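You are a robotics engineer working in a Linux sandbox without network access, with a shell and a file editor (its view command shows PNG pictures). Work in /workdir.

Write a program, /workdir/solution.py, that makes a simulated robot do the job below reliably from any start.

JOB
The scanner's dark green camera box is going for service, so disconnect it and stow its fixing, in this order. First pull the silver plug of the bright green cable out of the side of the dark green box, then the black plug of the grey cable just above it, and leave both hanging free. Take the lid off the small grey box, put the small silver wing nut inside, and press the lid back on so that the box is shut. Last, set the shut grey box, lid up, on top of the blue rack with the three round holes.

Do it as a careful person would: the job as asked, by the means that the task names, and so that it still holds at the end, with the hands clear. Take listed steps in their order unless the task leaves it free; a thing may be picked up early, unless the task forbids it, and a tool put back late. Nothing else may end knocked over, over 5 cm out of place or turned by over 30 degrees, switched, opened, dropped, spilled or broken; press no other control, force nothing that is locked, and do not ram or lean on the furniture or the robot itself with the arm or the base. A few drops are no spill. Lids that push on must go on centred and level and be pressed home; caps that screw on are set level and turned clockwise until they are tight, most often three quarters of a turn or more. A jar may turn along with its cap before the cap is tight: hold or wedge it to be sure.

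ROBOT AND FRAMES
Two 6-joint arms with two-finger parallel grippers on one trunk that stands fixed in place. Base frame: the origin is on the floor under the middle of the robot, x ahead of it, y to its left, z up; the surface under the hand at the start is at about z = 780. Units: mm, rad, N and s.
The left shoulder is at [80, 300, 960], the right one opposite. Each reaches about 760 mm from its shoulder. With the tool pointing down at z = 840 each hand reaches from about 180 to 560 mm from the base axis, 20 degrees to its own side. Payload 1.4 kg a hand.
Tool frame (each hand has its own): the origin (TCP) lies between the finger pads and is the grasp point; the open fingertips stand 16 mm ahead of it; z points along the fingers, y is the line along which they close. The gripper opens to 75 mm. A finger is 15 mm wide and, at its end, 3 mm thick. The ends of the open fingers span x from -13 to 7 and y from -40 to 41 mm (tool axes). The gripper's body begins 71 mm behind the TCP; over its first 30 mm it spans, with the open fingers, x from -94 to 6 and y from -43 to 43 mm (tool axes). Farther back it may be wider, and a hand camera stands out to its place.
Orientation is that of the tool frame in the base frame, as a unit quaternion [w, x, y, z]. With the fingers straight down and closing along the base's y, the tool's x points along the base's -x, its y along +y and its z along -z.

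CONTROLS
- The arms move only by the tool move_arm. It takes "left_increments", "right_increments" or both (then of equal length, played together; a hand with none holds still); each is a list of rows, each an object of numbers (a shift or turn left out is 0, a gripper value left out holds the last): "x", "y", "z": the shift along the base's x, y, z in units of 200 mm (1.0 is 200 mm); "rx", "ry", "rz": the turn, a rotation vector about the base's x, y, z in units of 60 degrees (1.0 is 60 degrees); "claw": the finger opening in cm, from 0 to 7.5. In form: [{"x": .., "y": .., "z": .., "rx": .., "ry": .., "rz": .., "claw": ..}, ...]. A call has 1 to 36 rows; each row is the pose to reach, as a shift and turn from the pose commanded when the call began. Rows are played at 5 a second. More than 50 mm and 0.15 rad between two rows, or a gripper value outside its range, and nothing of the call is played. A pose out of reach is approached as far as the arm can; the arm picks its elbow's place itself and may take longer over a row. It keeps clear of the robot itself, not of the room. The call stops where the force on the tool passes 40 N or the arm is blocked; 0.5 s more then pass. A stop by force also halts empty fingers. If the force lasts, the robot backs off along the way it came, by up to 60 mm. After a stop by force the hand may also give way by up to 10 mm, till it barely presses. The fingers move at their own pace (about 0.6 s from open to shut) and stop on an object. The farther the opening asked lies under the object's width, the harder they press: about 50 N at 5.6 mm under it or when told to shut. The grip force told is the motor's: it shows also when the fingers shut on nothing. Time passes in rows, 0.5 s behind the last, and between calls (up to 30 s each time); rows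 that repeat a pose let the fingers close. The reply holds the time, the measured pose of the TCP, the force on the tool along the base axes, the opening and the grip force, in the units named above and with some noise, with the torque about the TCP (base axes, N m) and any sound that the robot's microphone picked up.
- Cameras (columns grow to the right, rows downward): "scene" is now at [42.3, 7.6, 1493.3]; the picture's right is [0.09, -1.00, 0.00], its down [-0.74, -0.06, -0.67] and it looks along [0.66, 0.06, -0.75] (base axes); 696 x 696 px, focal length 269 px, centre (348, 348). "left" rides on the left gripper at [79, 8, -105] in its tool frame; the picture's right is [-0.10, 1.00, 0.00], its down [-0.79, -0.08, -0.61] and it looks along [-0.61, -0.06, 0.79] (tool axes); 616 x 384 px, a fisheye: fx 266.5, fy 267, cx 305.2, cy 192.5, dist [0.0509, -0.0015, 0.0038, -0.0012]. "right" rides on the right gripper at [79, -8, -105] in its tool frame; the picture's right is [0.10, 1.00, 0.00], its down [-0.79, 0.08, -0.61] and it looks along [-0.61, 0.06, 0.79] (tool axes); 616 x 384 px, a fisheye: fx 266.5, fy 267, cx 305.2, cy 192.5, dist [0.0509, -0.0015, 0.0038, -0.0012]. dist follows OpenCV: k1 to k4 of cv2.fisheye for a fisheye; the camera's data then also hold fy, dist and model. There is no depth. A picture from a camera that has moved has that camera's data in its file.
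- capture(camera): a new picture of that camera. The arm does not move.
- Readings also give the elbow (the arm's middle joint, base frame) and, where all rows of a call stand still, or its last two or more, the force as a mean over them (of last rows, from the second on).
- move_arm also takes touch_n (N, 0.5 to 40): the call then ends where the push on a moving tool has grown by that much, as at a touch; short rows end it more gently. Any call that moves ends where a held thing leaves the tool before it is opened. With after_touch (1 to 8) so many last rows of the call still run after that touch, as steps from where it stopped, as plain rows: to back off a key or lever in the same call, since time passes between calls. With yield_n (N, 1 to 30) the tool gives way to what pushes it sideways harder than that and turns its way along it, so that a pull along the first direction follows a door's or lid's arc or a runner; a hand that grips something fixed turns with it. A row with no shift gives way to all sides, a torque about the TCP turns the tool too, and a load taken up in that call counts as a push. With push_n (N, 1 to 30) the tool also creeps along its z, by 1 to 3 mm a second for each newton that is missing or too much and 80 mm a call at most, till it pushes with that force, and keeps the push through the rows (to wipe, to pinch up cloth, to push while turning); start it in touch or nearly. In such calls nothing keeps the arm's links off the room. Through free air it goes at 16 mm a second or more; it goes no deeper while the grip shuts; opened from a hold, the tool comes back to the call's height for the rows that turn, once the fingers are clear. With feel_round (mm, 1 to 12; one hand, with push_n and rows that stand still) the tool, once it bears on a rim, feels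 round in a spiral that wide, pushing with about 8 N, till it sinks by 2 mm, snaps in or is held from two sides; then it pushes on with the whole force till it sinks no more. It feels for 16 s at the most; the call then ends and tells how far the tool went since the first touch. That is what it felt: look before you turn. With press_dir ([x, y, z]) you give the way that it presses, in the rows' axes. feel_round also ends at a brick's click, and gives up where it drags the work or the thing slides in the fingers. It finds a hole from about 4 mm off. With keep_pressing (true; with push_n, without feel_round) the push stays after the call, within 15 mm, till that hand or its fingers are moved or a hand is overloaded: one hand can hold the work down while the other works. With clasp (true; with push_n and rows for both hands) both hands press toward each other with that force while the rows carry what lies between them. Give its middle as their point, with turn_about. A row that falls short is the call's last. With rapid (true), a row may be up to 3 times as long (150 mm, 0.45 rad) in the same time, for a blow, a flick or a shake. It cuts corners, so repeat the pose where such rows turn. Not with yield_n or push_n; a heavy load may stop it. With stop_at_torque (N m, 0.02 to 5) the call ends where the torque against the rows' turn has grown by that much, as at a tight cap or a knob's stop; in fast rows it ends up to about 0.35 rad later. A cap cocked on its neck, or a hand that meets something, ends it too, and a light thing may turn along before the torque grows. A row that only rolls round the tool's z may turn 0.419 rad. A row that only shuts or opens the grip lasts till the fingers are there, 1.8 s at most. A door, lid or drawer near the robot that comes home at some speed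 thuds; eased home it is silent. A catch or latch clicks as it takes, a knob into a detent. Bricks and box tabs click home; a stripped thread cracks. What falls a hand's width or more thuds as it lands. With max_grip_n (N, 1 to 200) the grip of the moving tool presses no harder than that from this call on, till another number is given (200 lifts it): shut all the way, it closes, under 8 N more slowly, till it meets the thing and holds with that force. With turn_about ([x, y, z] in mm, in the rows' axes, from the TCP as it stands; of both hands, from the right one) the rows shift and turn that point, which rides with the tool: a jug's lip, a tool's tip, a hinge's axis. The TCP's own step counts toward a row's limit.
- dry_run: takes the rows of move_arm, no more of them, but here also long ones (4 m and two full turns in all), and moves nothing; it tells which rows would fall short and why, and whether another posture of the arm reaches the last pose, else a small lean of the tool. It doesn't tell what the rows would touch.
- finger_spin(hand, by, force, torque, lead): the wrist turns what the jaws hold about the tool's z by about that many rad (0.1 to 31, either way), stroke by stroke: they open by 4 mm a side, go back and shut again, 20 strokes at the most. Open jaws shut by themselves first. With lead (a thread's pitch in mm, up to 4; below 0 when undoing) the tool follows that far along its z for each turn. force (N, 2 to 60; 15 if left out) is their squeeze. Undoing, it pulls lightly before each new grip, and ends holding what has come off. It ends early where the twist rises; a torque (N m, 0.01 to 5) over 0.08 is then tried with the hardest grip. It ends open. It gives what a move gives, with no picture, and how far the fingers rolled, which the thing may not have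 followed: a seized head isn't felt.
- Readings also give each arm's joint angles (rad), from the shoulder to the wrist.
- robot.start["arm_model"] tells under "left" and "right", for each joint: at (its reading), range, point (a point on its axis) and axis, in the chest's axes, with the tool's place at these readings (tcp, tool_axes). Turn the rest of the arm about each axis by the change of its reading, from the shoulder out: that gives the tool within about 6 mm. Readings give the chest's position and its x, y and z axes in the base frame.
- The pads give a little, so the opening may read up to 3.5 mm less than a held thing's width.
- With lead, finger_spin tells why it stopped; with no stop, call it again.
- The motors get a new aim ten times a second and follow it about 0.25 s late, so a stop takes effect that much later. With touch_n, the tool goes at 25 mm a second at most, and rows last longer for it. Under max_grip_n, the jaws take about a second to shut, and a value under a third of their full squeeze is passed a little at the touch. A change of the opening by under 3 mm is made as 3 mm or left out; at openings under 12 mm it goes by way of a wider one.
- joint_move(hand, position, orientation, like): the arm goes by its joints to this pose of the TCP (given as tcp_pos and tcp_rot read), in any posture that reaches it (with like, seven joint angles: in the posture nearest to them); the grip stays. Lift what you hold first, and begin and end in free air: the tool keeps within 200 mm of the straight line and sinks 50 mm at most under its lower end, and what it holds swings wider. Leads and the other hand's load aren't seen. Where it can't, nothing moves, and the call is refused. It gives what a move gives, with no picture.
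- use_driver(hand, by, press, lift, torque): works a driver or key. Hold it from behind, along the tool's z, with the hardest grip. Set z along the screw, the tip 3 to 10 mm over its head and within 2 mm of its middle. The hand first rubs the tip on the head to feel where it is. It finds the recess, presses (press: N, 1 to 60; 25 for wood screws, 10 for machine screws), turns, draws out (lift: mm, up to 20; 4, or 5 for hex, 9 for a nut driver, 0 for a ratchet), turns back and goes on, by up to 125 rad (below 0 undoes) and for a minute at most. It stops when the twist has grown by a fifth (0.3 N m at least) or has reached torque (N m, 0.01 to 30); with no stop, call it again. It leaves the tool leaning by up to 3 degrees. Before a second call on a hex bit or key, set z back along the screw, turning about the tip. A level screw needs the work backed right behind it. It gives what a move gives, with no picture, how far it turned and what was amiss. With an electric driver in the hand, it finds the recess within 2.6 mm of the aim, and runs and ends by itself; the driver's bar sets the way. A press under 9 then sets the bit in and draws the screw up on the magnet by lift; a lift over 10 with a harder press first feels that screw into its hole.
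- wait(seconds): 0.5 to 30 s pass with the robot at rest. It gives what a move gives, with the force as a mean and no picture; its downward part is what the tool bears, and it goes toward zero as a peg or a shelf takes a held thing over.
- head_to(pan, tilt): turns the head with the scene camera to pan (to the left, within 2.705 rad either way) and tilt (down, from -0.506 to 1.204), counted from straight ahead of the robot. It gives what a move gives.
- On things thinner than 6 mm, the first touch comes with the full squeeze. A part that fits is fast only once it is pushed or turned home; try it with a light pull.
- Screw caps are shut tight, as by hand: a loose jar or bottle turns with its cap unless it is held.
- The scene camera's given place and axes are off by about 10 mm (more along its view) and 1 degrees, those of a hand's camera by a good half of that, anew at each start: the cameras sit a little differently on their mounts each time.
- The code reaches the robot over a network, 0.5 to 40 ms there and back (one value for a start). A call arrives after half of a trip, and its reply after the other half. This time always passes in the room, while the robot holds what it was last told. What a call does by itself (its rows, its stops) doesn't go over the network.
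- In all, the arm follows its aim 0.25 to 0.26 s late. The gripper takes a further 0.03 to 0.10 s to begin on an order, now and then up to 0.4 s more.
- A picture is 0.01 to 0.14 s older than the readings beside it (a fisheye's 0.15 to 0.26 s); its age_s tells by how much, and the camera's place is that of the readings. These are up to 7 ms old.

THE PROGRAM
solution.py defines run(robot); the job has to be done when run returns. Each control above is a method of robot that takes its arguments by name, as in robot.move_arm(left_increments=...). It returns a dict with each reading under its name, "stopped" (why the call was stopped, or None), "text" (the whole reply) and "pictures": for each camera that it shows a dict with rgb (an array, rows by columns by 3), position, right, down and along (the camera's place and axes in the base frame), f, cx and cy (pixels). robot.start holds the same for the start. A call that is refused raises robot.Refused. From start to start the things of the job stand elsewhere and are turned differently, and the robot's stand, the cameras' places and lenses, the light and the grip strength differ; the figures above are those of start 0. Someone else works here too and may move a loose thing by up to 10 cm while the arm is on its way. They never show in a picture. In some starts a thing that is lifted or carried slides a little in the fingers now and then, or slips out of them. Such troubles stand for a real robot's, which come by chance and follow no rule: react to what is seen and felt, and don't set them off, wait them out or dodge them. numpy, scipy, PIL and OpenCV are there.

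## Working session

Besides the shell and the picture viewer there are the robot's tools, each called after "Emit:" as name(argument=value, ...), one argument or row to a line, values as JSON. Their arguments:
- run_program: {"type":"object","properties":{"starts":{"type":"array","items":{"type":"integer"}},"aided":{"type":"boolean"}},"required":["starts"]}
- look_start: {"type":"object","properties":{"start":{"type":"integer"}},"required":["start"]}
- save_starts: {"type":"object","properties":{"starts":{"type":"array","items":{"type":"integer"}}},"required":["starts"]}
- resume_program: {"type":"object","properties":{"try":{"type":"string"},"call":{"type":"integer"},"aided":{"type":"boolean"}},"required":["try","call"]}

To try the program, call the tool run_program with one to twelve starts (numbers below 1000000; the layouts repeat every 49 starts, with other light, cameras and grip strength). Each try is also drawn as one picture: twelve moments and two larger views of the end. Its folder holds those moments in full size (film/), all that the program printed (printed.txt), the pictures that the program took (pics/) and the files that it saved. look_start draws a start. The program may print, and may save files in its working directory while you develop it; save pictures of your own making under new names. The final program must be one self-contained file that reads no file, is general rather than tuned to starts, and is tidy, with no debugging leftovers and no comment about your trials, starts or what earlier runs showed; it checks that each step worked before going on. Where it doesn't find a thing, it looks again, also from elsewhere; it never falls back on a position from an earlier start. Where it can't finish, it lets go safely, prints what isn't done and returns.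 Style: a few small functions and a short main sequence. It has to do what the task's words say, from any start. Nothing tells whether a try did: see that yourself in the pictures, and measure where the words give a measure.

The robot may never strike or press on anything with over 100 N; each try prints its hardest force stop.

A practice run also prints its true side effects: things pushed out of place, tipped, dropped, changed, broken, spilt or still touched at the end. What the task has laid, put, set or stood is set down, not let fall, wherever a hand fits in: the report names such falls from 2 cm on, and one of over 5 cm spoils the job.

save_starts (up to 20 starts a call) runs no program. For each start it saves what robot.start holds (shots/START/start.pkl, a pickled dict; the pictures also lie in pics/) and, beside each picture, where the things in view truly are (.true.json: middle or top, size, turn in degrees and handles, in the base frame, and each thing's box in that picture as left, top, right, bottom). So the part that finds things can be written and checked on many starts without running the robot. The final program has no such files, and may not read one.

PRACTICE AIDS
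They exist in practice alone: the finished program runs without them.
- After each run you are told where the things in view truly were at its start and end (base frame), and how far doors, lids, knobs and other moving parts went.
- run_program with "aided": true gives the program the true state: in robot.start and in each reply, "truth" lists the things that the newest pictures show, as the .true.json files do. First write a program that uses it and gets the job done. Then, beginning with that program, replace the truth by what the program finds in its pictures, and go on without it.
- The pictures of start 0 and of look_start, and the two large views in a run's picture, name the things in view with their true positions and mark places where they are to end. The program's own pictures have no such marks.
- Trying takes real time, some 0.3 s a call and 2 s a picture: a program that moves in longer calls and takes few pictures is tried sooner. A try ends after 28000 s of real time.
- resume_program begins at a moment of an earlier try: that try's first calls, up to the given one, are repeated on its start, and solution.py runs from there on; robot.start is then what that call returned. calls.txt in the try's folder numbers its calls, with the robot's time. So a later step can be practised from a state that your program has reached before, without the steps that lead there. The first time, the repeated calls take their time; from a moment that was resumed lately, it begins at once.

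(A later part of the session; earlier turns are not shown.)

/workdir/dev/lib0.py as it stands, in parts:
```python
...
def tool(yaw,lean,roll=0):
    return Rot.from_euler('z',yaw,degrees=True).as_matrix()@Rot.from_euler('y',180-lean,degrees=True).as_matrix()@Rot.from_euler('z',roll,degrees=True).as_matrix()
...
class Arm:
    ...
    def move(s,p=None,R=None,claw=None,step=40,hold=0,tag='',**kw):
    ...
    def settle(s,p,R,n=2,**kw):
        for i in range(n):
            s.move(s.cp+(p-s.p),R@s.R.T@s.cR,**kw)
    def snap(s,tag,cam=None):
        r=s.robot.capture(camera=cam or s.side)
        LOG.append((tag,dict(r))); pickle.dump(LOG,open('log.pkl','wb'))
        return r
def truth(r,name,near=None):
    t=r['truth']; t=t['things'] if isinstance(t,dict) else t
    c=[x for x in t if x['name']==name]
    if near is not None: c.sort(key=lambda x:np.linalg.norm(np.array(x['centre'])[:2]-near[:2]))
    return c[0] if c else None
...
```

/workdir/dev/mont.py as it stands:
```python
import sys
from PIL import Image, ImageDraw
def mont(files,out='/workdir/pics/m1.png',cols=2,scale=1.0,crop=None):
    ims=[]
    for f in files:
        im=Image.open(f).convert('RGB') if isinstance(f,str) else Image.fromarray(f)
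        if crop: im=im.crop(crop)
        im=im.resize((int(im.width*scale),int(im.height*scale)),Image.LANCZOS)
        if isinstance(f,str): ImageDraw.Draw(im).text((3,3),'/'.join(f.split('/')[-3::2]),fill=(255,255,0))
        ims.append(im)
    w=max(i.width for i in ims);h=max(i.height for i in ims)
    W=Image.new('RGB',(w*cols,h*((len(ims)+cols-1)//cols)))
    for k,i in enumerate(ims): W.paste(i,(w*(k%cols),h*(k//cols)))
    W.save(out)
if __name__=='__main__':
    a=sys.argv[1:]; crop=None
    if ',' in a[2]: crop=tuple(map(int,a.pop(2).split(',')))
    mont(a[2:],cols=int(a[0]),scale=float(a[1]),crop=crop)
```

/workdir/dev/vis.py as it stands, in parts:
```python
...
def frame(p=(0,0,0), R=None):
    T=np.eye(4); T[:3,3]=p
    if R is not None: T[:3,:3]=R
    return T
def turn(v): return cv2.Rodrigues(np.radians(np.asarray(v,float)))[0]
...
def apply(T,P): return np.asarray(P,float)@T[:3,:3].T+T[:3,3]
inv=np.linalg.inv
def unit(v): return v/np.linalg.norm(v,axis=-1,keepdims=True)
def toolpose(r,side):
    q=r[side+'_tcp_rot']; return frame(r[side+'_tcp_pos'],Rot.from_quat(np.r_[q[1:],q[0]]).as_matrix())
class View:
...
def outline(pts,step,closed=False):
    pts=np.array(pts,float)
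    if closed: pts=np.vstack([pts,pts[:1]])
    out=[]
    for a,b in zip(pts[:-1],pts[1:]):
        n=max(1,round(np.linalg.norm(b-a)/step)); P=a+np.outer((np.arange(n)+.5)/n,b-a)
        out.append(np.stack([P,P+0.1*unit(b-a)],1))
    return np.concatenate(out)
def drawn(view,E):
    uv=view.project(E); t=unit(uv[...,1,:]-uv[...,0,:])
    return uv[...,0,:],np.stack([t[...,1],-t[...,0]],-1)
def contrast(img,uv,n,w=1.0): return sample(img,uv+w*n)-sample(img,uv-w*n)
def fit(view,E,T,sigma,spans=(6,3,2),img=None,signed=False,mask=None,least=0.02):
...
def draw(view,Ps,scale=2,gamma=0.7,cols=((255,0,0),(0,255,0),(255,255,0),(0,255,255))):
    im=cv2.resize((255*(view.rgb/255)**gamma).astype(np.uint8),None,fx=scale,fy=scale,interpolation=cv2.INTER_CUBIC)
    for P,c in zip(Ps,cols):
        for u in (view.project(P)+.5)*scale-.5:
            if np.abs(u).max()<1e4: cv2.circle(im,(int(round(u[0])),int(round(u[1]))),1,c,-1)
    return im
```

View /workdir/pics/m1.png

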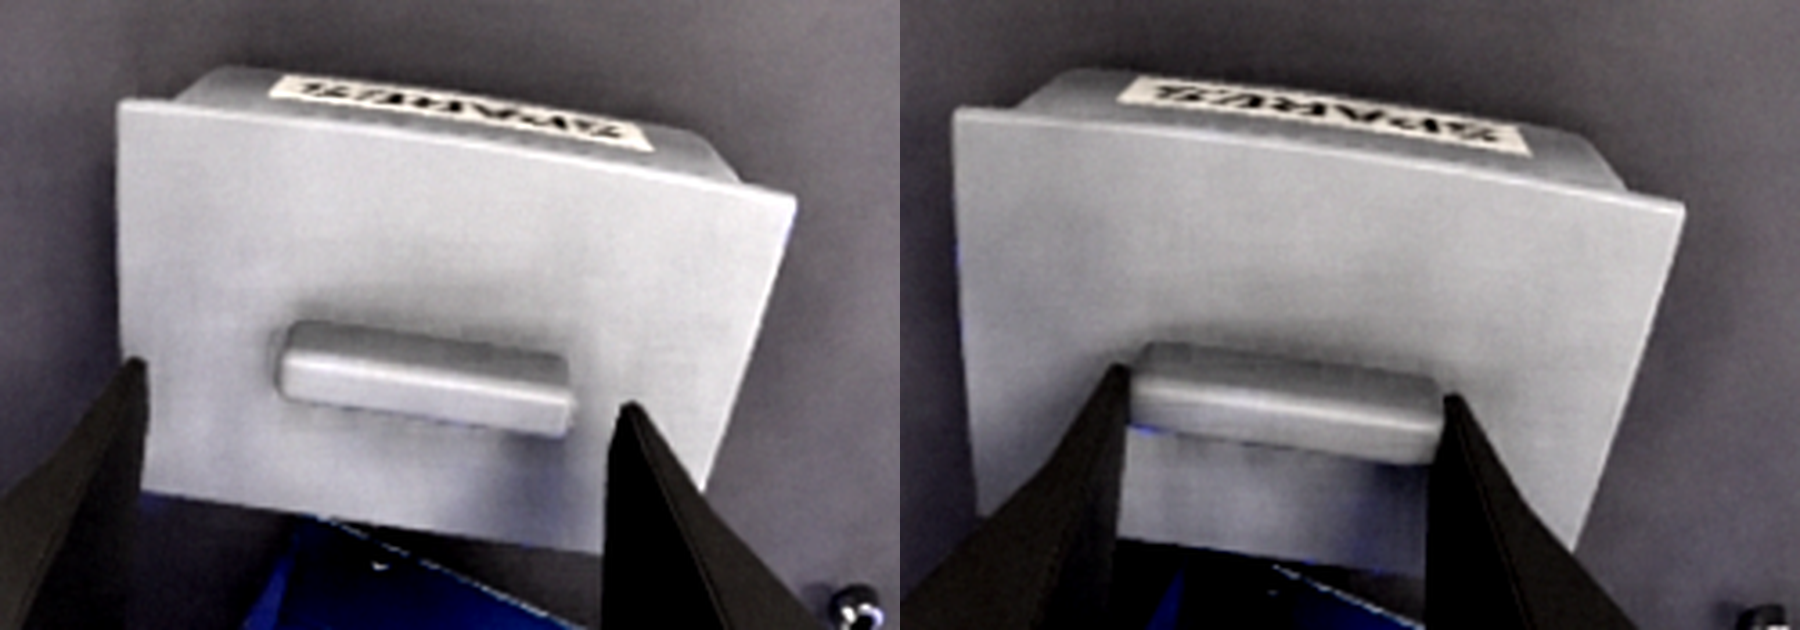

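```bash
cd /workdir; cat > dev/e4.py <<'E'
def sh(A,cam=None):
    r=A.snap('x',cam)
    for t in r['truth']:
        if t['name'].startswith('parts box') and t['centre'][1]<200: print('    ',t['name'],t['centre'],t.get('yaw'),t.get('tilt'))
def run(robot):
    A=Arm(robot,'right'); L=Arm(robot,'left')
    u=np.array([-.707,.707,0])
    L.move(L.cp+u*70,claw=0)
    A.move([390,-20,851],step=10); sh(A)
    c=np.array([393,-26,800.]); R=tool(-45,45,90)
    L.move(c+u*110+[0,0,60],R)
    L.move(c+u*65-R[:,2]*16+[0,0,3],R,step=10); sh(L); sh(A)
    for i in range(7):
        L.move(L.cp-u*4+[0,0,-1.5*(i>2)],hold=2); print(L.r['right_tcp_pos'],L.r['right_contact_force'])
    sh(L); sh(A)
    for i in range(8):
        A.move(A.cp+[0,0,4],hold=2); L.move(L.cp+[0,0,-1.5],hold=1); 
        sh(A)
    sh(L)
E
cat dev/lib0.py dev/e4.py > solution.py; cat runs/005_start0/calls.txt | head -26 | tail -14
```

```text
13 12.4 s capture
14 12.5 s capture
15 14.4 s move_arm
16 15.2 s move_arm
17 16.9 s move_arm
18 18.7 s move_arm
19 18.7 s capture
20 18.8 s capture
21 20.0 s head_to
22 20.0 s capture
23 20.8 s move_arm
24 21.9 s move_arm
25 22.0 s capture
26 22.0 s capture
```

Emit:
resume_program(
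  try="005_start0",
  call=22,
  aided=true,
)

```text
start 0: the program ran to its end; ended at 54 s after 41 calls; force stops 0; side effects: grey box/cap is still touched; picture: runs/006_start0/film.png
truly, at the start (base frame, mm): data plug middle [650.0, 276.0, 1226.0], turned -120.0 degrees; trigger plug middle [659.0, 281.0, 1268.0], turned -120.0 degrees; parts box middle [460.0, -152.0, 802.0], turned -90.0 degrees; wing nut middle [542.0, -19.0, 790.0], turned 50.0 degrees; blue component rack middle [733.0, -178.0, 830.0], turned 160.0 degrees; parts box lid middle [460.0, 298.0, 835.0], turned -90.0 degrees; parts box middle [460.0, 298.0, 802.0], turned -90.0 degrees; parts box lid middle [460.0, -152.0, 835.0], turned -90.0 degrees; black scanner lead middle [762.0, 497.0, 937.0]; black link cable middle [707.0, 439.0, 1161.0]; green data cable middle [654.0, 341.0, 1241.0]; camera box data socket middle [679.0, 259.0, 1226.0], slid to -0.0 (shut 0.0, open 0.0)
truly, at the end (base frame, mm): data plug middle [650.0, 276.0, 1226.0], turned -120.0 degrees; trigger plug middle [659.0, 281.0, 1268.0], turned -120.0 degrees; parts box middle [397.0, -37.0, 824.0], turned -45.0 degrees; wing nut middle [542.0, -19.0, 790.0], turned 50.0 degrees; blue component rack middle [733.0, -178.0, 830.0], turned 160.0 degrees; parts box lid middle [397.0, -36.0, 857.0], turned -45.0 degrees; parts box middle [460.0, 298.0, 802.0], turned -90.0 degrees; parts box lid middle [460.0, 298.0, 835.0], turned -90.0 degrees
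truly, parts that move: camera box data socket slides from 0 (shut) to 0 (open) mm: -0 at the start, -0 to -0 on the way, -0 at the end
 [-3.6  3.1  3. ] w 0.0 38.2 None [] []
     parts box [399.0, -36.0, 803.0] -45.0 1
     parts box lid [399.0, -35.0, 836.0] -45.0 1
 right t 39.7 cmd [390. -20. 859.] err [ 2.9 -4.1 -4.6] [-0.8 -0.2  0.6] F [-2.6 -3.6 -2.1] w 49.3 49.9 None [] []
 left t 40.7 cmd [358.8   8.2 805.3] err [-3.6  4.9 -4.9] [0.5 0.  0.4] F [-1.9  3.1  1.7] w 0.0 38.6 None [] []
     parts box [400.0, -36.0, 803.0] -45.0 1
     parts box lid [399.0, -36.0, 836.0] -45.0 1
 right t 41.9 cmd [390. -20. 863.] err [ 2.8 -5.1 -6.6] [-1.2 -0.2  0.8] F [-2.4 -3.3 -3.2] w 49.3 49.4 None [] []
 left t 42.8 cmd [358.8   8.2 803.8] err [-4.   4.3 -4.5] [0.5 0.  0.4] F [-2.5  1.8  2.6] w 0.0 38.6 None [] []
     parts box [399.0, -37.0, 805.0] -45.0 1
     parts box lid [399.0, -36.0, 838.0] -45.0 1
 right t 44.0 cmd [390. -20. 867.] err [ 2.8 -5.6 -7.9] [-1.3 -0.2  0.6] F [-1.9 -2.7 -2.6] w 49.3 49.8 None [] []
 left t 45.0 cmd [358.8   8.2 802.3] err [-3.2  3.9 -4.4] [ 0.5 -0.1  0.3] F [-2.5  1.5  2.7] w 0.0 38.7 None [] []
     parts box [399.0, -38.0, 808.0] -45.0 1
     parts box lid [399.0, -37.0, 841.0] -45.0 1
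 right t 46.1 cmd [390. -20. 871.] err [ 2.9 -5.9 -8.3] [-1.5 -0.1  0.6] F [-2.3 -2.2 -2. ] w 49.3 49.4 None [] []
 left t 47.1 cmd [358.8   8.2 800.8] err [-3.   4.1 -4.3] [ 0.5 -0.1  0.3] F [-1.4  1.6  1.9] w 0.0 38.6 None [] []
     parts box [399.0, -38.0, 812.0] -45.0 1
     parts box lid [399.0, -37.0, 845.0] -45.0 1
 right t 48.3 cmd [390. -20. 875.] err [  2.3  -6.2 -11. ] [-1.6 -0.1  0.6] F [-0.7 -2.  -2.6] w 49.3 50.1 None [] []
 left t 49.2 cmd [358.8   8.2 799.3] err [-3.2  3.9 -3.4] [ 0.4 -0.   0.3] F [-2.5  1.7  3.2] w 0.0 38.5 None [] []
     parts box [399.0, -38.0, 813.0] -45.0 1
     parts box lid [399.0, -38.0, 846.0] -45.0 1
 right t 50.4 cmd [390. -20. 879.] err [ 1.3 -5.1 -8.1] [-1.3  0.3  0.6] F [-0.8 -1.8 -1.4] w 49.3 50.3 None [] []
 left t 51.4 cmd [358.8   8.2 797.8] err [-2.7  2.7 -3.4] [ 0.2 -0.2  0.3] F [-2.1  2.2  3.5] w 0.0 38.9 None [] []
     parts box [397.0, -37.0, 819.0] -45.0 1
     parts box lid [397.0, -37.0, 852.0] -45.0 1
 right t 52.6 cmd [390. -20. 883.] err [ 1.1 -5.2 -8. ] [-1.3  0.3  0.5] F [-1.7 -1.4 -2.2] w 49.3 49.9 None [] []
 left t 53.5 cmd [358.8   8.2 796.3] err [-2.4  2.6 -3.7] [ 0.2 -0.2  0.3] F [-1.3 -0.1  2.2] w 0.0 38.3 None [] []
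     parts box [397.0, -37.0, 824.0] -45.0 1
     parts box lid [397.0, -36.0, 857.0] -45.0 1
     parts box [397.0, -37.0, 824.0] -45.0 1
     parts box lid [397.0, -36.0, 857.0] -45.0 1
```

```bash
cd /workdir; head -36 runs/006_start0/printed.txt | cut -c1-150;  python3 dev/mont.py 2 1.2 $(ls runs/006_start0/pics/*_left.png | tail -2) $(ls runs/006_start0/pics/*_right.png | sed -n '3p;$p')
```

```text
 left t 21.5 cmd [288.6  82.7 919. ] err [ 1.5 -3.6  0.2] [-0.3 -0.6  0. ] F [ 3.  -2.2  1.2] w 0.0 38.6 None [] []
 right t 23.2 cmd [390. -20. 851.] err [-0.8 -0.2  3.1] [-0.4  0.4  0.3] F [6.3 5.9 4. ] w 49.3 50.3 None [] []
     parts box [392.0, -31.0, 803.0] -45.0 1
     parts box lid [392.0, -30.0, 836.0] -45.0 1
 left t 26.4 cmd [315.2  51.8 860. ] err [-4.1  2.4 -5.8] [0.1 0.1 0.3] F [-1.3  1.5  0.5] w 0.0 38.3 None [] []
 left t 28.2 cmd [339.   28.  814.3] err [-3.3  2.3 -4.7] [ 0.1 -0.2  0.3] F [-2.3  1.6  2.4] w 0.0 38.5 None [] []
     parts box [392.0, -31.0, 803.0] -45.0 1
     parts box lid [392.0, -31.0, 836.0] -45.0 1
     parts box [392.0, -31.0, 803.0] -45.0 1
     parts box lid [392.0, -31.0, 836.0] -45.0 1
 left t 29.4 cmd [341.9  25.1 814.3] err [-2.2  0.8 -3.1] [-0.2 -0.4  0.3] F [-2.5  0.1  1.5] w 0.0 38.9 None [] []
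[389.1, -20.6, 853.9] [4.4, 4.9, 3.1]
 left t 30.6 cmd [344.7  22.3 814.3] err [-1.5  0.3 -1.1] [-0.5 -0.7  0.3] F [-2.3  1.7  1.3] w 0.0 38.5 None [] []
[389.0, -20.6, 853.9] [5.8, 5.1, 2.9]
 left t 31.7 cmd [347.5  19.5 814.3] err [-1.8 -0.1 -1.7] [-0.5 -0.7  0.3] F [-1.7  2.2  2.1] w 0.0 38.1 None [] []
[389.0, -20.6, 853.8] [4.6, 4.7, 3.2]
 left t 32.9 cmd [350.4  16.6 812.8] err [-2.6  2.  -2. ] [-0.3 -0.6  0.3] F [-2.4  2.4  1.9] w 0.0 38.5 None [] []
[389.5, -20.7, 853.8] [5.3, 5.1, 2.6]
 left t 34.0 cmd [353.2  13.8 811.3] err [-3.9  3.6 -2.5] [-0.1 -0.5  0.4] F [-3.9  3.   1.9] w 0.0 38.4 None [] []
[390.7, -21.2, 853.9] [5.0, 3.5, 3.4]
 left t 35.2 cmd [356.   11.  809.8] err [-4.9  4.9 -3.8] [ 0.3 -0.2  0.4] F [-3.2  3.8  2.6] w 0.0 38.0 None [] []
[391.9, -21.9, 853.7] [5.5, 4.0, 3.7]
 left t 36.3 cmd [358.8   8.2 808.3] err [-4.7  5.7 -5.1] [ 0.6 -0.2  0.4] F [-3.7  3.3  2.4] w 0.0 38.3 None [] []
[393.4, -23.1, 854.0] [5.1, 3.0, 3.2]
     parts box [399.0, -35.0, 803.0] -45.0 1
     parts box lid [399.0, -35.0, 836.0] -45.0 1
     parts box [399.0, -35.0, 803.0] -45.0 1
     parts box lid [399.0, -35.0, 836.0] -45.0 1
 right t 37.6 cmd [390. -20. 855.] err [ 3.3 -3.7 -1.1] [-0.6 -0.3  0.8] F [1.9 0.4 1.7] w 49.3 49.4 None [] []
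 left t 38.5 cmd [358.8   8.2 806.8] err [-4.2  5.4 -5.1] [0.5 0.  0.4] F [-3.6  3.1  3. ] w 0.0 38.2 None [] []
     parts box [399.0, -36.0, 803.0] -45.0 1
     parts box lid [399.0, -35.0, 836.0] -45.0 1
 right t 39.7 cmd [390. -20. 859.] err [ 2.9 -4.1 -4.6] [-0.8 -0.2  0.6] F [-2.6 -3.6 -2.1] w 49.3 49.9 None [] []
 left t 40.7 cmd [358.8   8.2 805.3] err [-3.6  4.9 -4.9] [0.5 0.  0.4] F [-1.9  3.1  1.7] w 0.0 38.6 None [] []
     parts box [400.0, -36.0, 803.0] -45.0 1
     parts box lid [399.0, -36.0, 836.0] -45.0 1
```

View /workdir/pics/m1.png

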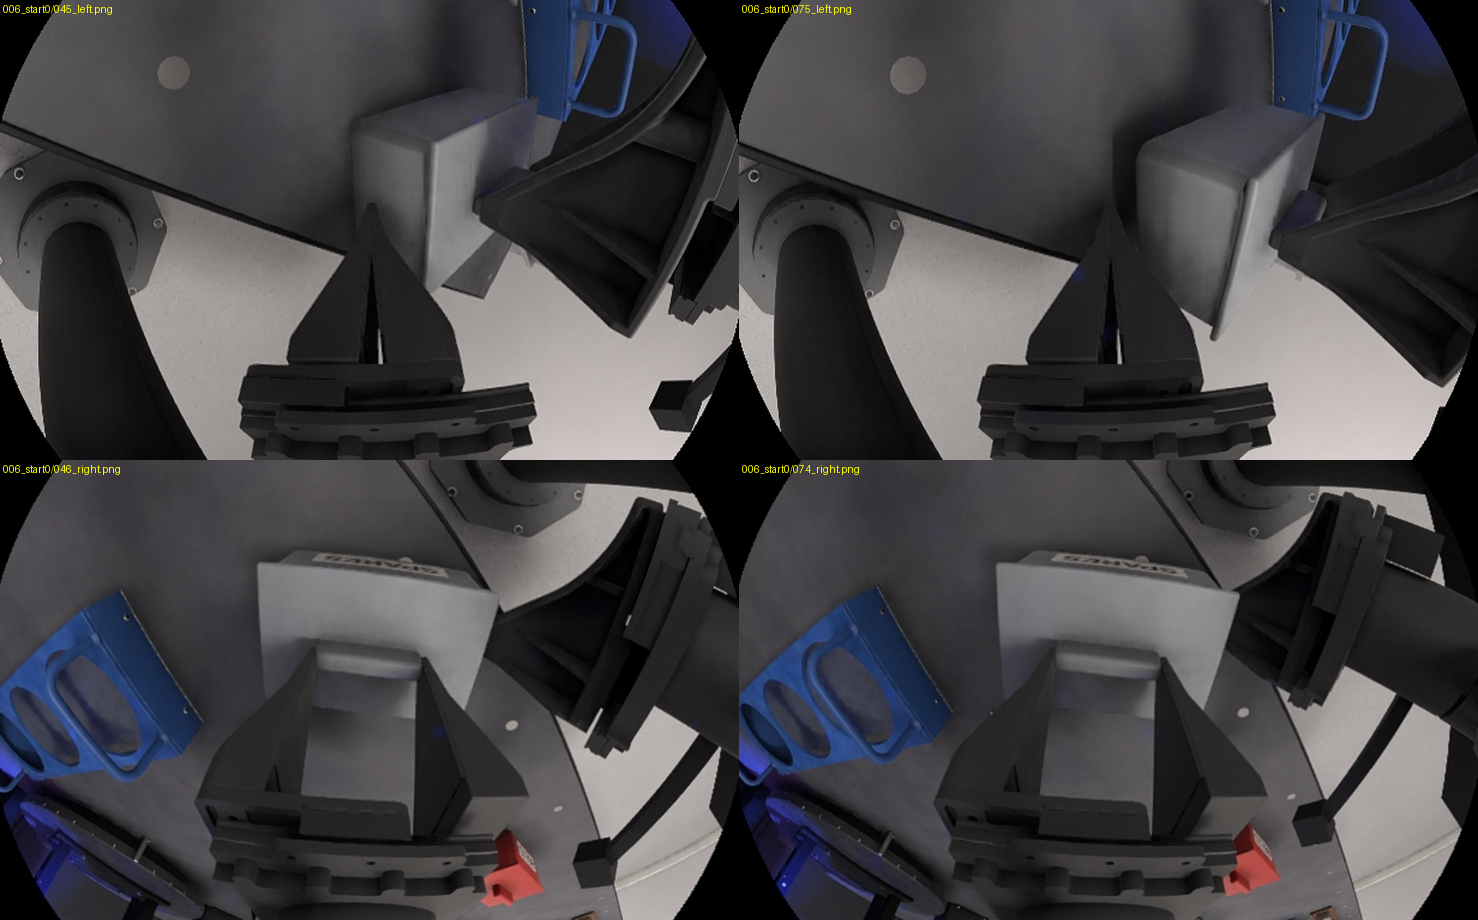

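```bash
cd /workdir; cat >> dev/lib0.py <<'E'
def sh(A,cam=None):
    r=A.snap('x',cam)
    print('    ',' | '.join(f"{t['name']} {t['centre']} {t.get('yaw')} {t.get('tilt')}" for t in r['truth'] if t['name'].startswith('parts box') and t['centre'][1]<200))
    return r
def rv(v): return Rot.from_rotvec(np.radians(v)).as_matrix()
E
cat > dev/e5.py <<'E'
def run(robot):
    A=Arm(robot,'right'); L=Arm(robot,'left')
    u=np.array([-.707,.707,0]); w=np.array([.707,.707,0])
    L.move(L.cp+u*40)
    A.move([410,-40,910],rv(w*25)@tool(45,0),step=10); r=sh(A)
    c=np.array(truth(r,'parts box',A.p)['centre']); R=tool(-45,68)
    L.move(c-R[:,2]*(55+16+12)+R[:,0]*8,R,step=10,hold=2); sh(L); sh(A)
E
cat dev/lib0.py dev/e5.py > solution.py
```

```text
(no output)
```

Emit:
resume_program(
  try="005_start0",
  call=22,
  aided=true,
)

```text
start 0: the program ran to its end; ended at 25 s after 6 calls; force stops 0; side effects: grey box/cap is still touched; picture: runs/007_start0/film.png
truly, at the start (base frame, mm): data plug middle [650.0, 276.0, 1226.0], turned -120.0 degrees; trigger plug middle [659.0, 281.0, 1268.0], turned -120.0 degrees; parts box middle [460.0, -152.0, 802.0], turned -90.0 degrees; wing nut middle [542.0, -19.0, 790.0], turned 50.0 degrees; blue component rack middle [733.0, -178.0, 830.0], turned 160.0 degrees; parts box lid middle [460.0, 298.0, 835.0], turned -90.0 degrees; parts box middle [460.0, 298.0, 802.0], turned -90.0 degrees; parts box lid middle [460.0, -152.0, 835.0], turned -90.0 degrees; black scanner lead middle [762.0, 497.0, 937.0]; black link cable middle [707.0, 439.0, 1161.0]; green data cable middle [654.0, 341.0, 1241.0]; camera box data socket middle [679.0, 259.0, 1226.0], slid to -0.0 (shut 0.0, open 0.0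)
truly, at the end (base frame, mm): data plug middle [650.0, 276.0, 1226.0], turned -120.0 degrees; trigger plug middle [659.0, 281.0, 1268.0], turned -120.0 degrees; parts box middle [410.0, -25.0, 853.0], turned -44.0 degrees; wing nut middle [542.0, -19.0, 790.0], turned 50.0 degrees; blue component rack middle [733.0, -178.0, 830.0], turned 160.0 degrees; parts box lid middle [416.0, -32.0, 884.0], turned -44.0 degrees; parts box lid middle [460.0, 298.0, 835.0], turned -90.0 degrees; parts box middle [460.0, 298.0, 802.0], turned -90.0 degrees
truly, parts that move: camera box data socket slides from 0 (shut) to 0 (open) mm: -0 at the start, -0 to -0 on the way, -0 at the end
 left t 20.8 cmd [309.8  61.5 919. ] err [ 1.7 -2.7 -1.2] [-0.2 -0.3 -0.1] F [ 4.7 -2.7 -0.8] w 75.0 0.0 None [] []
 right t 22.1 cmd [410. -40. 910.] err [ 7.5 12.  -4.2] [-2.6 -9.2  0.2] F [ 2.1  1.7 -0.2] w 49.3 50.3 None [] []
     parts box [410.0, -25.0, 853.0] -44.0 17 | parts box lid [416.0, -32.0, 884.0] -44.0 17
 left t 24.6 cmd [353.5  31.5 876.7] err [-4.2  2.2 -5. ] [1.  0.5 0.3] F [-2.9  0.3  1.4] w 75.0 0.1 None [] []
     parts box [410.0, -25.0, 853.0] -44.0 17 | parts box lid [416.0, -32.0, 884.0] -44.0 17
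     parts box [410.0, -25.0, 853.0] -44.0 17 | parts box lid [416.0, -32.0, 884.0] -44.0 17
```

```bash
cd /workdir; d=$(ls -d runs/* | tail -1); tail -2 $d/calls.txt; python3 dev/mont.py 2 1.4 $(ls $d/pics/*_left.png | tail -1) $(ls $d/pics/*_right.png | tail -1)
```

```text
27 24.6 s capture
28 24.6 s capture
```

View /workdir/pics/m1.png

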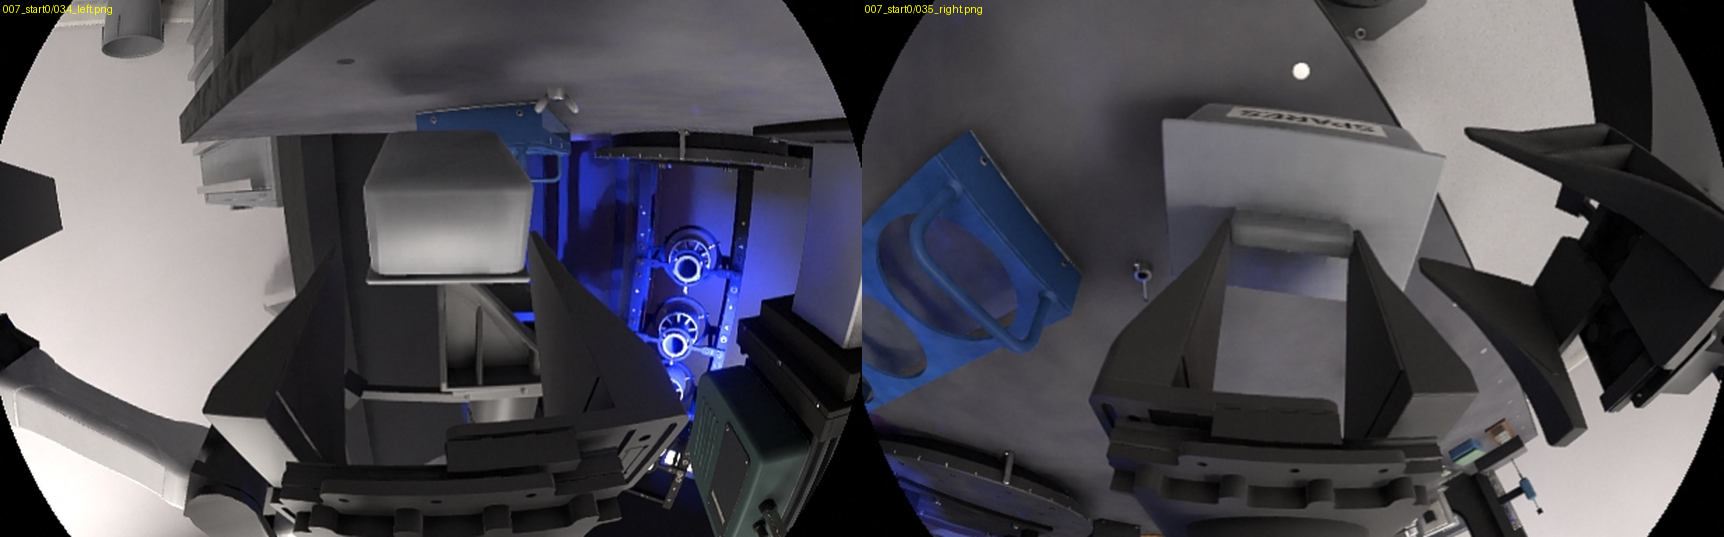

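```bash
cd /workdir/dev; cat >> vis.py <<'E'
import itertools
FINGERS=np.load('/workdir/dev/fingers.npy')
def nominal(c):
    s=1 if c=='left' else -1
    return frame([79,8*s,-105.3],Rot.from_matrix(np.array([[-0.098*s,0.995,0],[-0.787,-0.078*s,-0.612],[-0.61,-0.06*s,0.79]]).T).as_matrix())
def finger_edges(c,w=75):
    E=np.concatenate([outline(m+[0,s*(75-w)/2,0],2.5) for m,s in zip(FINGERS,(1,-1))])
    return E[:,::-1]*[1,-1,1] if c=='right' else E
def calibrate(pic,c,w=75):
    v=View(pic); v.pose=nominal(c); E=finger_edges(c,w)
    G=np.array(list(itertools.product(np.arange(-14,14.1,2),repeat=3)))
    uv,n=drawn(v,E[None,::2]+G[:,None,None])
    sc=np.clip(contrast(v.tone,uv,n,2.5),0,.12).mean(1)
    T,q,_=fit(v,E,frame(G[sc.argmax()]),(5,5,5,.5,.5,.5),spans=(4,3,2),signed=True)
    return inv(T)@nominal(c),q
def prism(a,b,r,z0,z1):
    t=np.radians([0,45,90]) if r else np.zeros(1)
    return np.array([[sx*(a-r+r*np.cos(k)),sy*(b-r+r*np.sin(k)),z] for sx in(1,-1) for sy in(1,-1) for k in t for z in(z0,z1)])
LID=prism(57,39.5,0,0.4,2.6); BODY=prism(55,37.5,6,-44.5,0)
def flat(P,eye):
    d=unit(-eye); a=unit(np.cross(d,[.3,.9,.1])); Q=P-eye
    return (np.stack([Q@a,Q@np.cross(d,a)],-1)/(Q@d)[:,None]).astype(np.float32)
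def silhouette(P,eye): return P[cv2.convexHull(flat(P,eye),returnPoints=False)[:,0]]
def union_edges(parts,eye,step=3):
    hulls=[silhouette(P,eye) for P in parts]; out=[]
    for i,h in enumerate(hulls):
        E=outline(h,step,True)
        for g in hulls[:i]:
            E=E[[cv2.pointPolygonTest(flat(g,eye),tuple(map(float,p)),True)<-.01 for p in flat(E[:,0],eye)]]
        out.append(E)
    return np.concatenate(out)
def fit_solid(v,parts,T,sigma,spans=(8,4,2),**kw):
    for sp in spans:
        E=union_edges(parts,apply(inv(T),v.pose[:3,3]))
        T,q,I=fit(v,E,T,sigma,spans=(sp,),**kw)
    return T,q,E
def pr(T): return f"{T[:3,3].round(1)} {Rot.from_matrix(T[:3,:3]).as_euler('xyz',degrees=True).round(1)}"
def tool(yaw,lean,roll=0): return turn([0,0,yaw])@turn([0,180-lean,0])@turn([0,0,roll])
E
python3 - <<'E'
from vis import *
from mont import mont
s=pickle.load(open('../shots/0/start.pkl','rb'))
C={c:calibrate(s['pictures'][c],c)[0] for c in('left','right')}
for c in C: print(c,pr(C[c]))
for f in ('003','004','006'):
  for t,r in pickle.load(open(f'../runs/{f}_start0/log.pkl','rb'))[:7]:
    for c,p in r['pictures'].items():
        if c!='scene': T,q=calibrate(p,c,r[c+'_grip_width']); print(f,c,r[c+'_grip_width'],pr(T),round(q,2))
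L=pickle.load(open('../runs/007_start0/log.pkl','rb'))
ims=[]
for (t,r),c,parts in ((L[1],'left',[BODY,LID]),(L[2],'right',[LID,BODY])):
    v=View(r['pictures'][c]); v.pose=toolpose(r,c)@C[c]
    R=turn([0,0,-44])@turn([0,17,0]); T=frame([410,-25,853]+R[:,2]*22.5,R)
    T,q,E=fit_solid(v,parts,T,(10,10,10,4,4,4),spans=(25,12,6,3,2))
    print(c,pr(T),q,'tool in box',pr(inv(T)@toolpose(r,c)@frame(R=tool(0,90).T if c=='left' else np.eye(3))))
    ims.append(draw(v,[apply(T,E[:,0])]))
mont(ims,crop=(200,100,1040,560))
E
```

```text
left [  82.8    6.1 -106.8] [-37.5  -0.5  95.2]
right [  81.2   -8.4 -113.3] [-37.7  -0.1  84.2]Traceback (most recent call last):
  File "<stdin>", line 9, in <module>
KeyError: 'right_grip_width'
```

View /workdir/pics/m1.png

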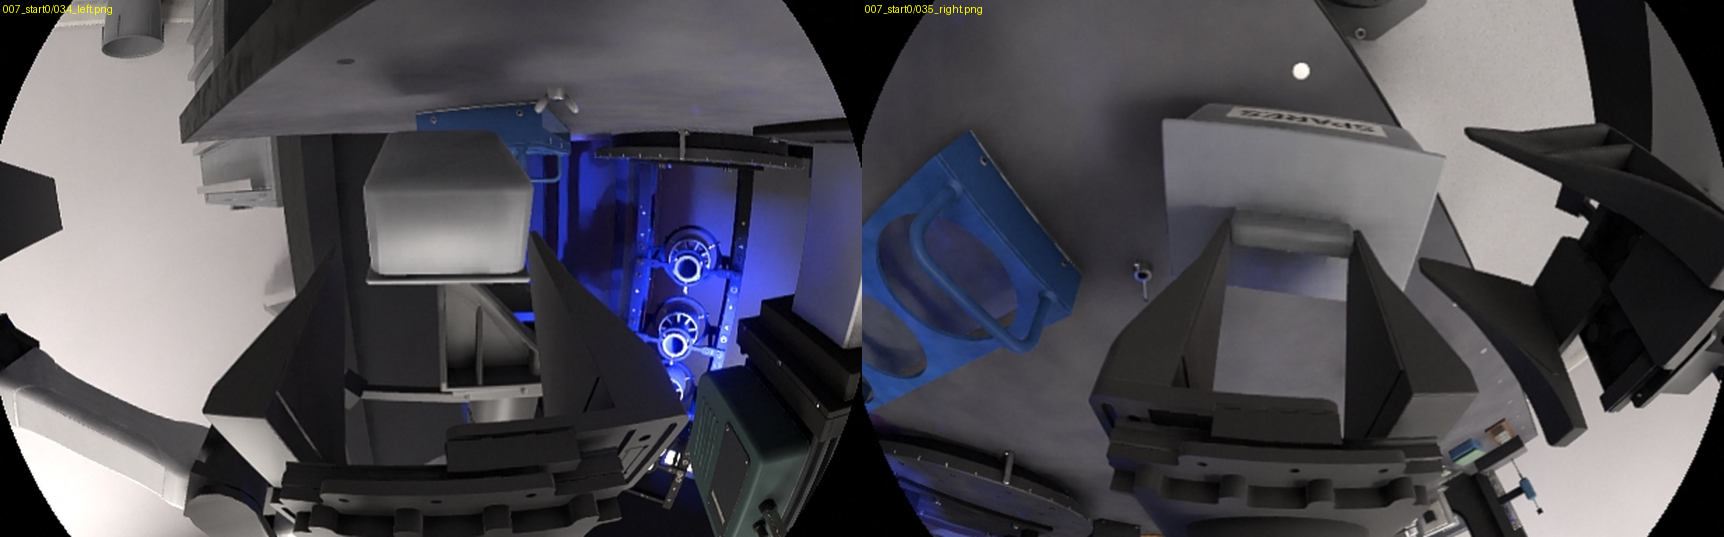

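```bash
cd /workdir/dev; cat > t1.py <<'E'
from vis import *
from mont import mont
s=pickle.load(open('../shots/0/start.pkl','rb'))
C={c:calibrate(s['pictures'][c],c)[0] for c in('left','right')}
for c in C:
    print(c,pr(C[c]))
    M=np.mean([inv(toolpose(x,c))@View(x['pictures'][c]).pose for x in (pickle.load(open(f'../shots/{i}/start.pkl','rb')) for i in range(35))],0); print(M.round(4), pr(M))
for f,k,w in (('003',0,75),('003',1,75),('003',4,0),('003',5,0),('004',1,49.3),('004',2,49.3),('004',4,75),('006',1,0)):
    t,r=pickle.load(open(f'../runs/{f}_start0/log.pkl','rb'))[k]
    for c,p in r['pictures'].items():
        T,q=calibrate(p,c,w); print(f,c,w,pr(T),round(q,2))
L=pickle.load(open('../runs/007_start0/log.pkl','rb'))
ims=[]
for (t,r),c,parts in ((L[1],'left',[BODY,LID]),(L[2],'right',[LID,BODY])):
    v=View(r['pictures'][c]); tp=v.pose@inv(nominal(c)); v.pose=tp@C[c]
    R=turn([0,0,-44])@turn([0,17,0]); T=frame([410,-25,853]+R[:,2]*22.5,R)
    T,q,E=fit_solid(v,parts,T,(10,10,10,4,4,4),spans=(25,12,6,3,2))
    print(c,pr(T),q,'tool in box',pr(inv(T)@tp@frame(R=tool(0,90).T if c=='left' else np.eye(3))))
    ims.append(draw(v,[apply(T,E[:,0])]))
mont(ims,crop=(200,100,1040,560))
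E
python3 t1.py
```

```text
left [  82.8    6.1 -106.8] [-37.5  -0.5  95.2]
[[-9.790000e-02 -7.871000e-01 -6.090000e-01  7.916060e+01]
 [ 9.952000e-01 -7.750000e-02 -5.980000e-02  7.843500e+00]
 [-2.000000e-04 -6.119000e-01  7.909000e-01 -1.054542e+02]
 [ 0.000000e+00  0.000000e+00  0.000000e+00  1.000000e+00]] [  79.2    7.8 -105.5] [-37.7   0.   95.6]
right [  81.2   -8.4 -113.3] [-37.7  -0.1  84.2]
[[ 9.80000e-02 -7.87000e-01 -6.09100e-01  7.90446e+01]
 [ 9.95200e-01  7.75000e-02  5.99000e-02 -7.64240e+00]
 [ 0.00000e+00 -6.12000e-01  7.90800e-01 -1.04216e+02]
 [ 0.00000e+00  0.00000e+00  0.00000e+00  1.00000e+00]] [  79.    -7.6 -104.2] [-37.7  -0.   84.4]
003 right 75 [  81.2   -8.6 -113.2] [-37.7  -0.   84.2] 0.83
003 right 75 [  81.1   -8.5 -113.3] [-37.7  -0.1  84.2] 0.89
003 right 0 [  84.3   -9.2 -116.5] [-37.8   0.2  84.5] 0.35
003 right 0 [  85.4   -8.9 -118. ] [-37.9   0.1  84.6] 0.28
004 right 49.3 [  80.8   -8.5 -112.2] [-37.9  -0.1  84.2] 0.83
004 right 49.3 [  80.7   -8.5 -112.3] [-37.8  -0.1  84.2] 0.86
004 left 75 [  83.     5.9 -106.4] [-37.6  -0.4  95.2] 0.81
006 left 0 [  80.6    5.8 -102. ] [-37.6  -0.2  95.4] 0.61
left [419.2 -30.1 867.6] [  4.9  20.1 -44.3] 0.7393617021276596 tool in box [-90.4  -6.  -28.2] [-4.5  2.9 -0.5]
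right [406.5 -25.7 880.6] [ 15.4  20.1 -43.8] 0.5 tool in box [-0.5 11.7 23. ] [-176.9  -10.8  -89.1]
```

View /workdir/pics/m1.png

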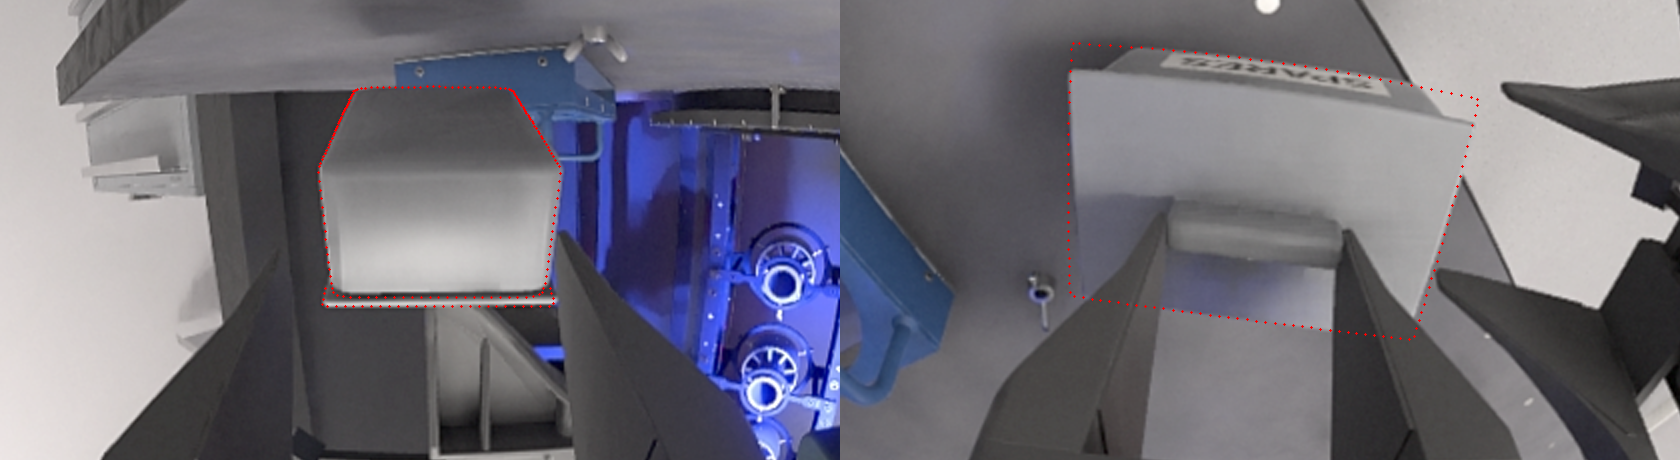

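```bash
cd /workdir; cat > dev/e6.py <<'E'
import sys; sys.path.insert(0,'/workdir/dev')
from vis import *
s0=pickle.load(open('/workdir/shots/0/start.pkl','rb'))
C={c:calibrate(s0['pictures'][c],c)[0] for c in('left','right')}
def run(robot):
    A=Arm(robot,'right'); L=Arm(robot,'left')
    T=frame([419.2,-30.1,867.6],Rot.from_euler('xyz',[4.9,20.1,-44.3],degrees=True).as_matrix())
    def look(T):
        v=View(sh(L)['pictures']['left']); tp=v.pose@inv(nominal('left')); v.pose=tp@C['left']
        T,q,E=fit_solid(v,[BODY,LID],T,(3,3,3,1,1,1),spans=(6,3,2))
        print('  tool in box',pr(inv(T)@tp@frame(R=tool(0,90).T)),round(q,2)); return T
    for x in (-84,-79,-75,-72,-69,-65,-60,-54,-48):
        G=T@frame([x,0,-32],tool(0,95))
        L.settle(G[:3,3],G[:3,:3],n=1,hold=2); T=look(T); print('   A',L.r['right_tcp_pos'])
    L.move(claw=0,hold=2); sh(L)
E
cat dev/lib0.py dev/e6.py > solution.py
```

```text
(no output)
```

Emit:
resume_program(
  try="007_start0",
  call=28,
  aided=true,
)

```text
start 0: the program ran to its end; ended at 38 s after 20 calls; force stops 0; side effects: grey box is still touched; grey box/cap is still touched; picture: runs/008_start0/film.png
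truly, at the start (base frame, mm): data plug middle [650.0, 276.0, 1226.0], turned -120.0 degrees; trigger plug middle [659.0, 281.0, 1268.0], turned -120.0 degrees; parts box middle [460.0, -152.0, 802.0], turned -90.0 degrees; wing nut middle [542.0, -19.0, 790.0], turned 50.0 degrees; blue component rack middle [733.0, -178.0, 830.0], turned 160.0 degrees; parts box lid middle [460.0, 298.0, 835.0], turned -90.0 degrees; parts box middle [460.0, 298.0, 802.0], turned -90.0 degrees; parts box lid middle [460.0, -152.0, 835.0], turned -90.0 degrees; black scanner lead middle [762.0, 497.0, 937.0]; black link cable middle [707.0, 439.0, 1161.0]; green data cable middle [654.0, 341.0, 1241.0]; camera box data socket middle [679.0, 259.0, 1226.0], slid to -0.0 (shut 0.0, open 0.0)
truly, at the end (base frame, mm): data plug middle [650.0, 276.0, 1226.0], turned -120.0 degrees; trigger plug middle [659.0, 281.0, 1268.0], turned -120.0 degrees; parts box middle [433.0, -61.0, 847.0], turned -46.0 degrees; wing nut middle [542.0, -19.0, 790.0], turned 50.0 degrees; blue component rack middle [733.0, -178.0, 830.0], turned 160.0 degrees; parts box lid middle [437.0, -65.0, 879.0], turned -46.0 degrees; parts box lid middle [460.0, 298.0, 835.0], turned -90.0 degrees; parts box middle [460.0, 298.0, 802.0], turned -90.0 degrees
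truly, parts that move: camera box data socket slides from 0 (shut) to 0 (open) mm: -0 at the start, -0 to -0 on the way, -0 at the end
rr [1.1 0.1 0.2] [-0.3 -0.2 -0.4] F [-0.7  1.7  2. ] w 75.0 0.1 None [] []
     parts box [410.0, -25.0, 853.0] -44.0 17 | parts box lid [416.0, -32.0, 884.0] -44.0 17
  tool in box [-83.3   1.4 -36. ] [-0.2 -4.2  0.1] 0.85
   A [417.3, -28.1, 905.3]
 left t 28.6 cmd [363.1  24.  862.8] err [2.3 0.1 3. ] [-0.5 -0.5 -0.3] F [-0.9  2.2  1.6] w 75.0 0.1 None [] []
     parts box [410.0, -26.0, 853.0] -44.0 17 | parts box lid [416.0, -33.0, 884.0] -44.0 17
  tool in box [-75.6   0.4 -28.8] [ 0.1 -4.9  0.2] 0.85
   A [417.9, -28.9, 905.2]
 left t 29.9 cmd [364.2  21.9 858.6] err [ 3.5 -0.4  4.5] [-0.5 -0.9 -0.2] F [-2.5  1.   2.9] w 75.0 0.1 None [] []
     parts box [412.0, -29.0, 851.0] -44.0 17 | parts box lid [418.0, -36.0, 883.0] -44.0 17
  tool in box [-73.1  -0.4 -30.2] [ 0.4 -5.3  0.6] 0.75
   A [419.0, -30.7, 903.6]
 left t 31.1 cmd [366.6  19.6 855.4] err [ 4.3 -0.6  6.5] [-0.7 -1.6  0.2] F [-2.   2.1  4.4] w 75.0 0.0 None [] []
     parts box [415.0, -32.0, 851.0] -45.0 16 | parts box lid [420.0, -39.0, 882.0] -44.0 16
  tool in box [-72.6  -0.6 -29.9] [ 0.4 -4.9  0.6] 0.7
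   A [420.6, -32.8, 903.7]
 left t 32.4 cmd [371.2  15.2 851. ] err [ 3.9 -0.6  8.9] [-0.7 -1.8 -0. ] F [-4.   1.5  4.1] w 75.0 0.0 None [] []
     parts box [419.0, -38.0, 850.0] -45.0 15 | parts box lid [424.0, -44.0, 882.0] -45.0 15
  tool in box [-69.6  -2.3 -32.5] [-0.6 -5.9  1.8] 0.66
   A [423.6, -37.3, 902.8]
 left t 33.7 cmd [378.8   9.7 848.5] err [ 1.9 -1.8  9.6] [-1.6 -1.7 -0.4] F [-5.2  2.3  3.7] w 74.8 0.0 None [] []
     parts box [424.0, -46.0, 849.0] -46.0 14 | parts box lid [429.0, -52.0, 881.0] -45.0 14
  tool in box [-64.6  -4.7 -37.6] [-1.3 -7.6  2.3] 0.51
   A [428.4, -44.2, 902.0]
 left t 35.0 cmd [389.7   2.9 849.9] err [-1.1 -3.6  4.6] [-1.6 -1.1 -1.1] F [-6.3  2.8  0.3] w 74.8 0.0 None [] []
     parts box [432.0, -58.0, 847.0] -46.0 11 | parts box lid [436.0, -63.0, 879.0] -46.0 11
  tool in box [-53.2  -2.1 -38.8] [ 0.2 -5.5 -0.3] 0.46
   A [434.5, -53.7, 899.4]
 left t 36.3 cmd [395.3  -2.2 854. ] err [-3.4 -1.2 -0.3] [-0.8 -0.2 -1.3] F [-5.8  3.4  0.4] w 74.8 0.1 None [] []
     parts box [435.0, -61.0, 846.0] -46.0 10 | parts box lid [439.0, -65.0, 879.0] -46.0 10
  tool in box [-47.9  -1.1 -35. ] [-0.1 -2.1 -0.4] 0.46
   A [437.4, -55.8, 898.8]
 left t 38.0 cmd [395.3  -2.2 854. ] err [ 9.4 10.8 -1. ] [ 0.2 -0.7  2.4] F [-2.8  5.9  1.3] w 0.0 38.7 None [] []
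     parts box [433.0, -61.0, 847.0] -46.0 11 | parts box lid [437.0, -65.0, 879.0] -46.0 11
```

```bash
cd /workdir; d=$(ls -d runs/* | tail -1); tail -2 $d/calls.txt; python3 dev/mont.py 2 1.4 $(ls $d/pics/*_left.png | tail -2)
```

```text
47 38.0 s move_arm
48 38.0 s capture
```

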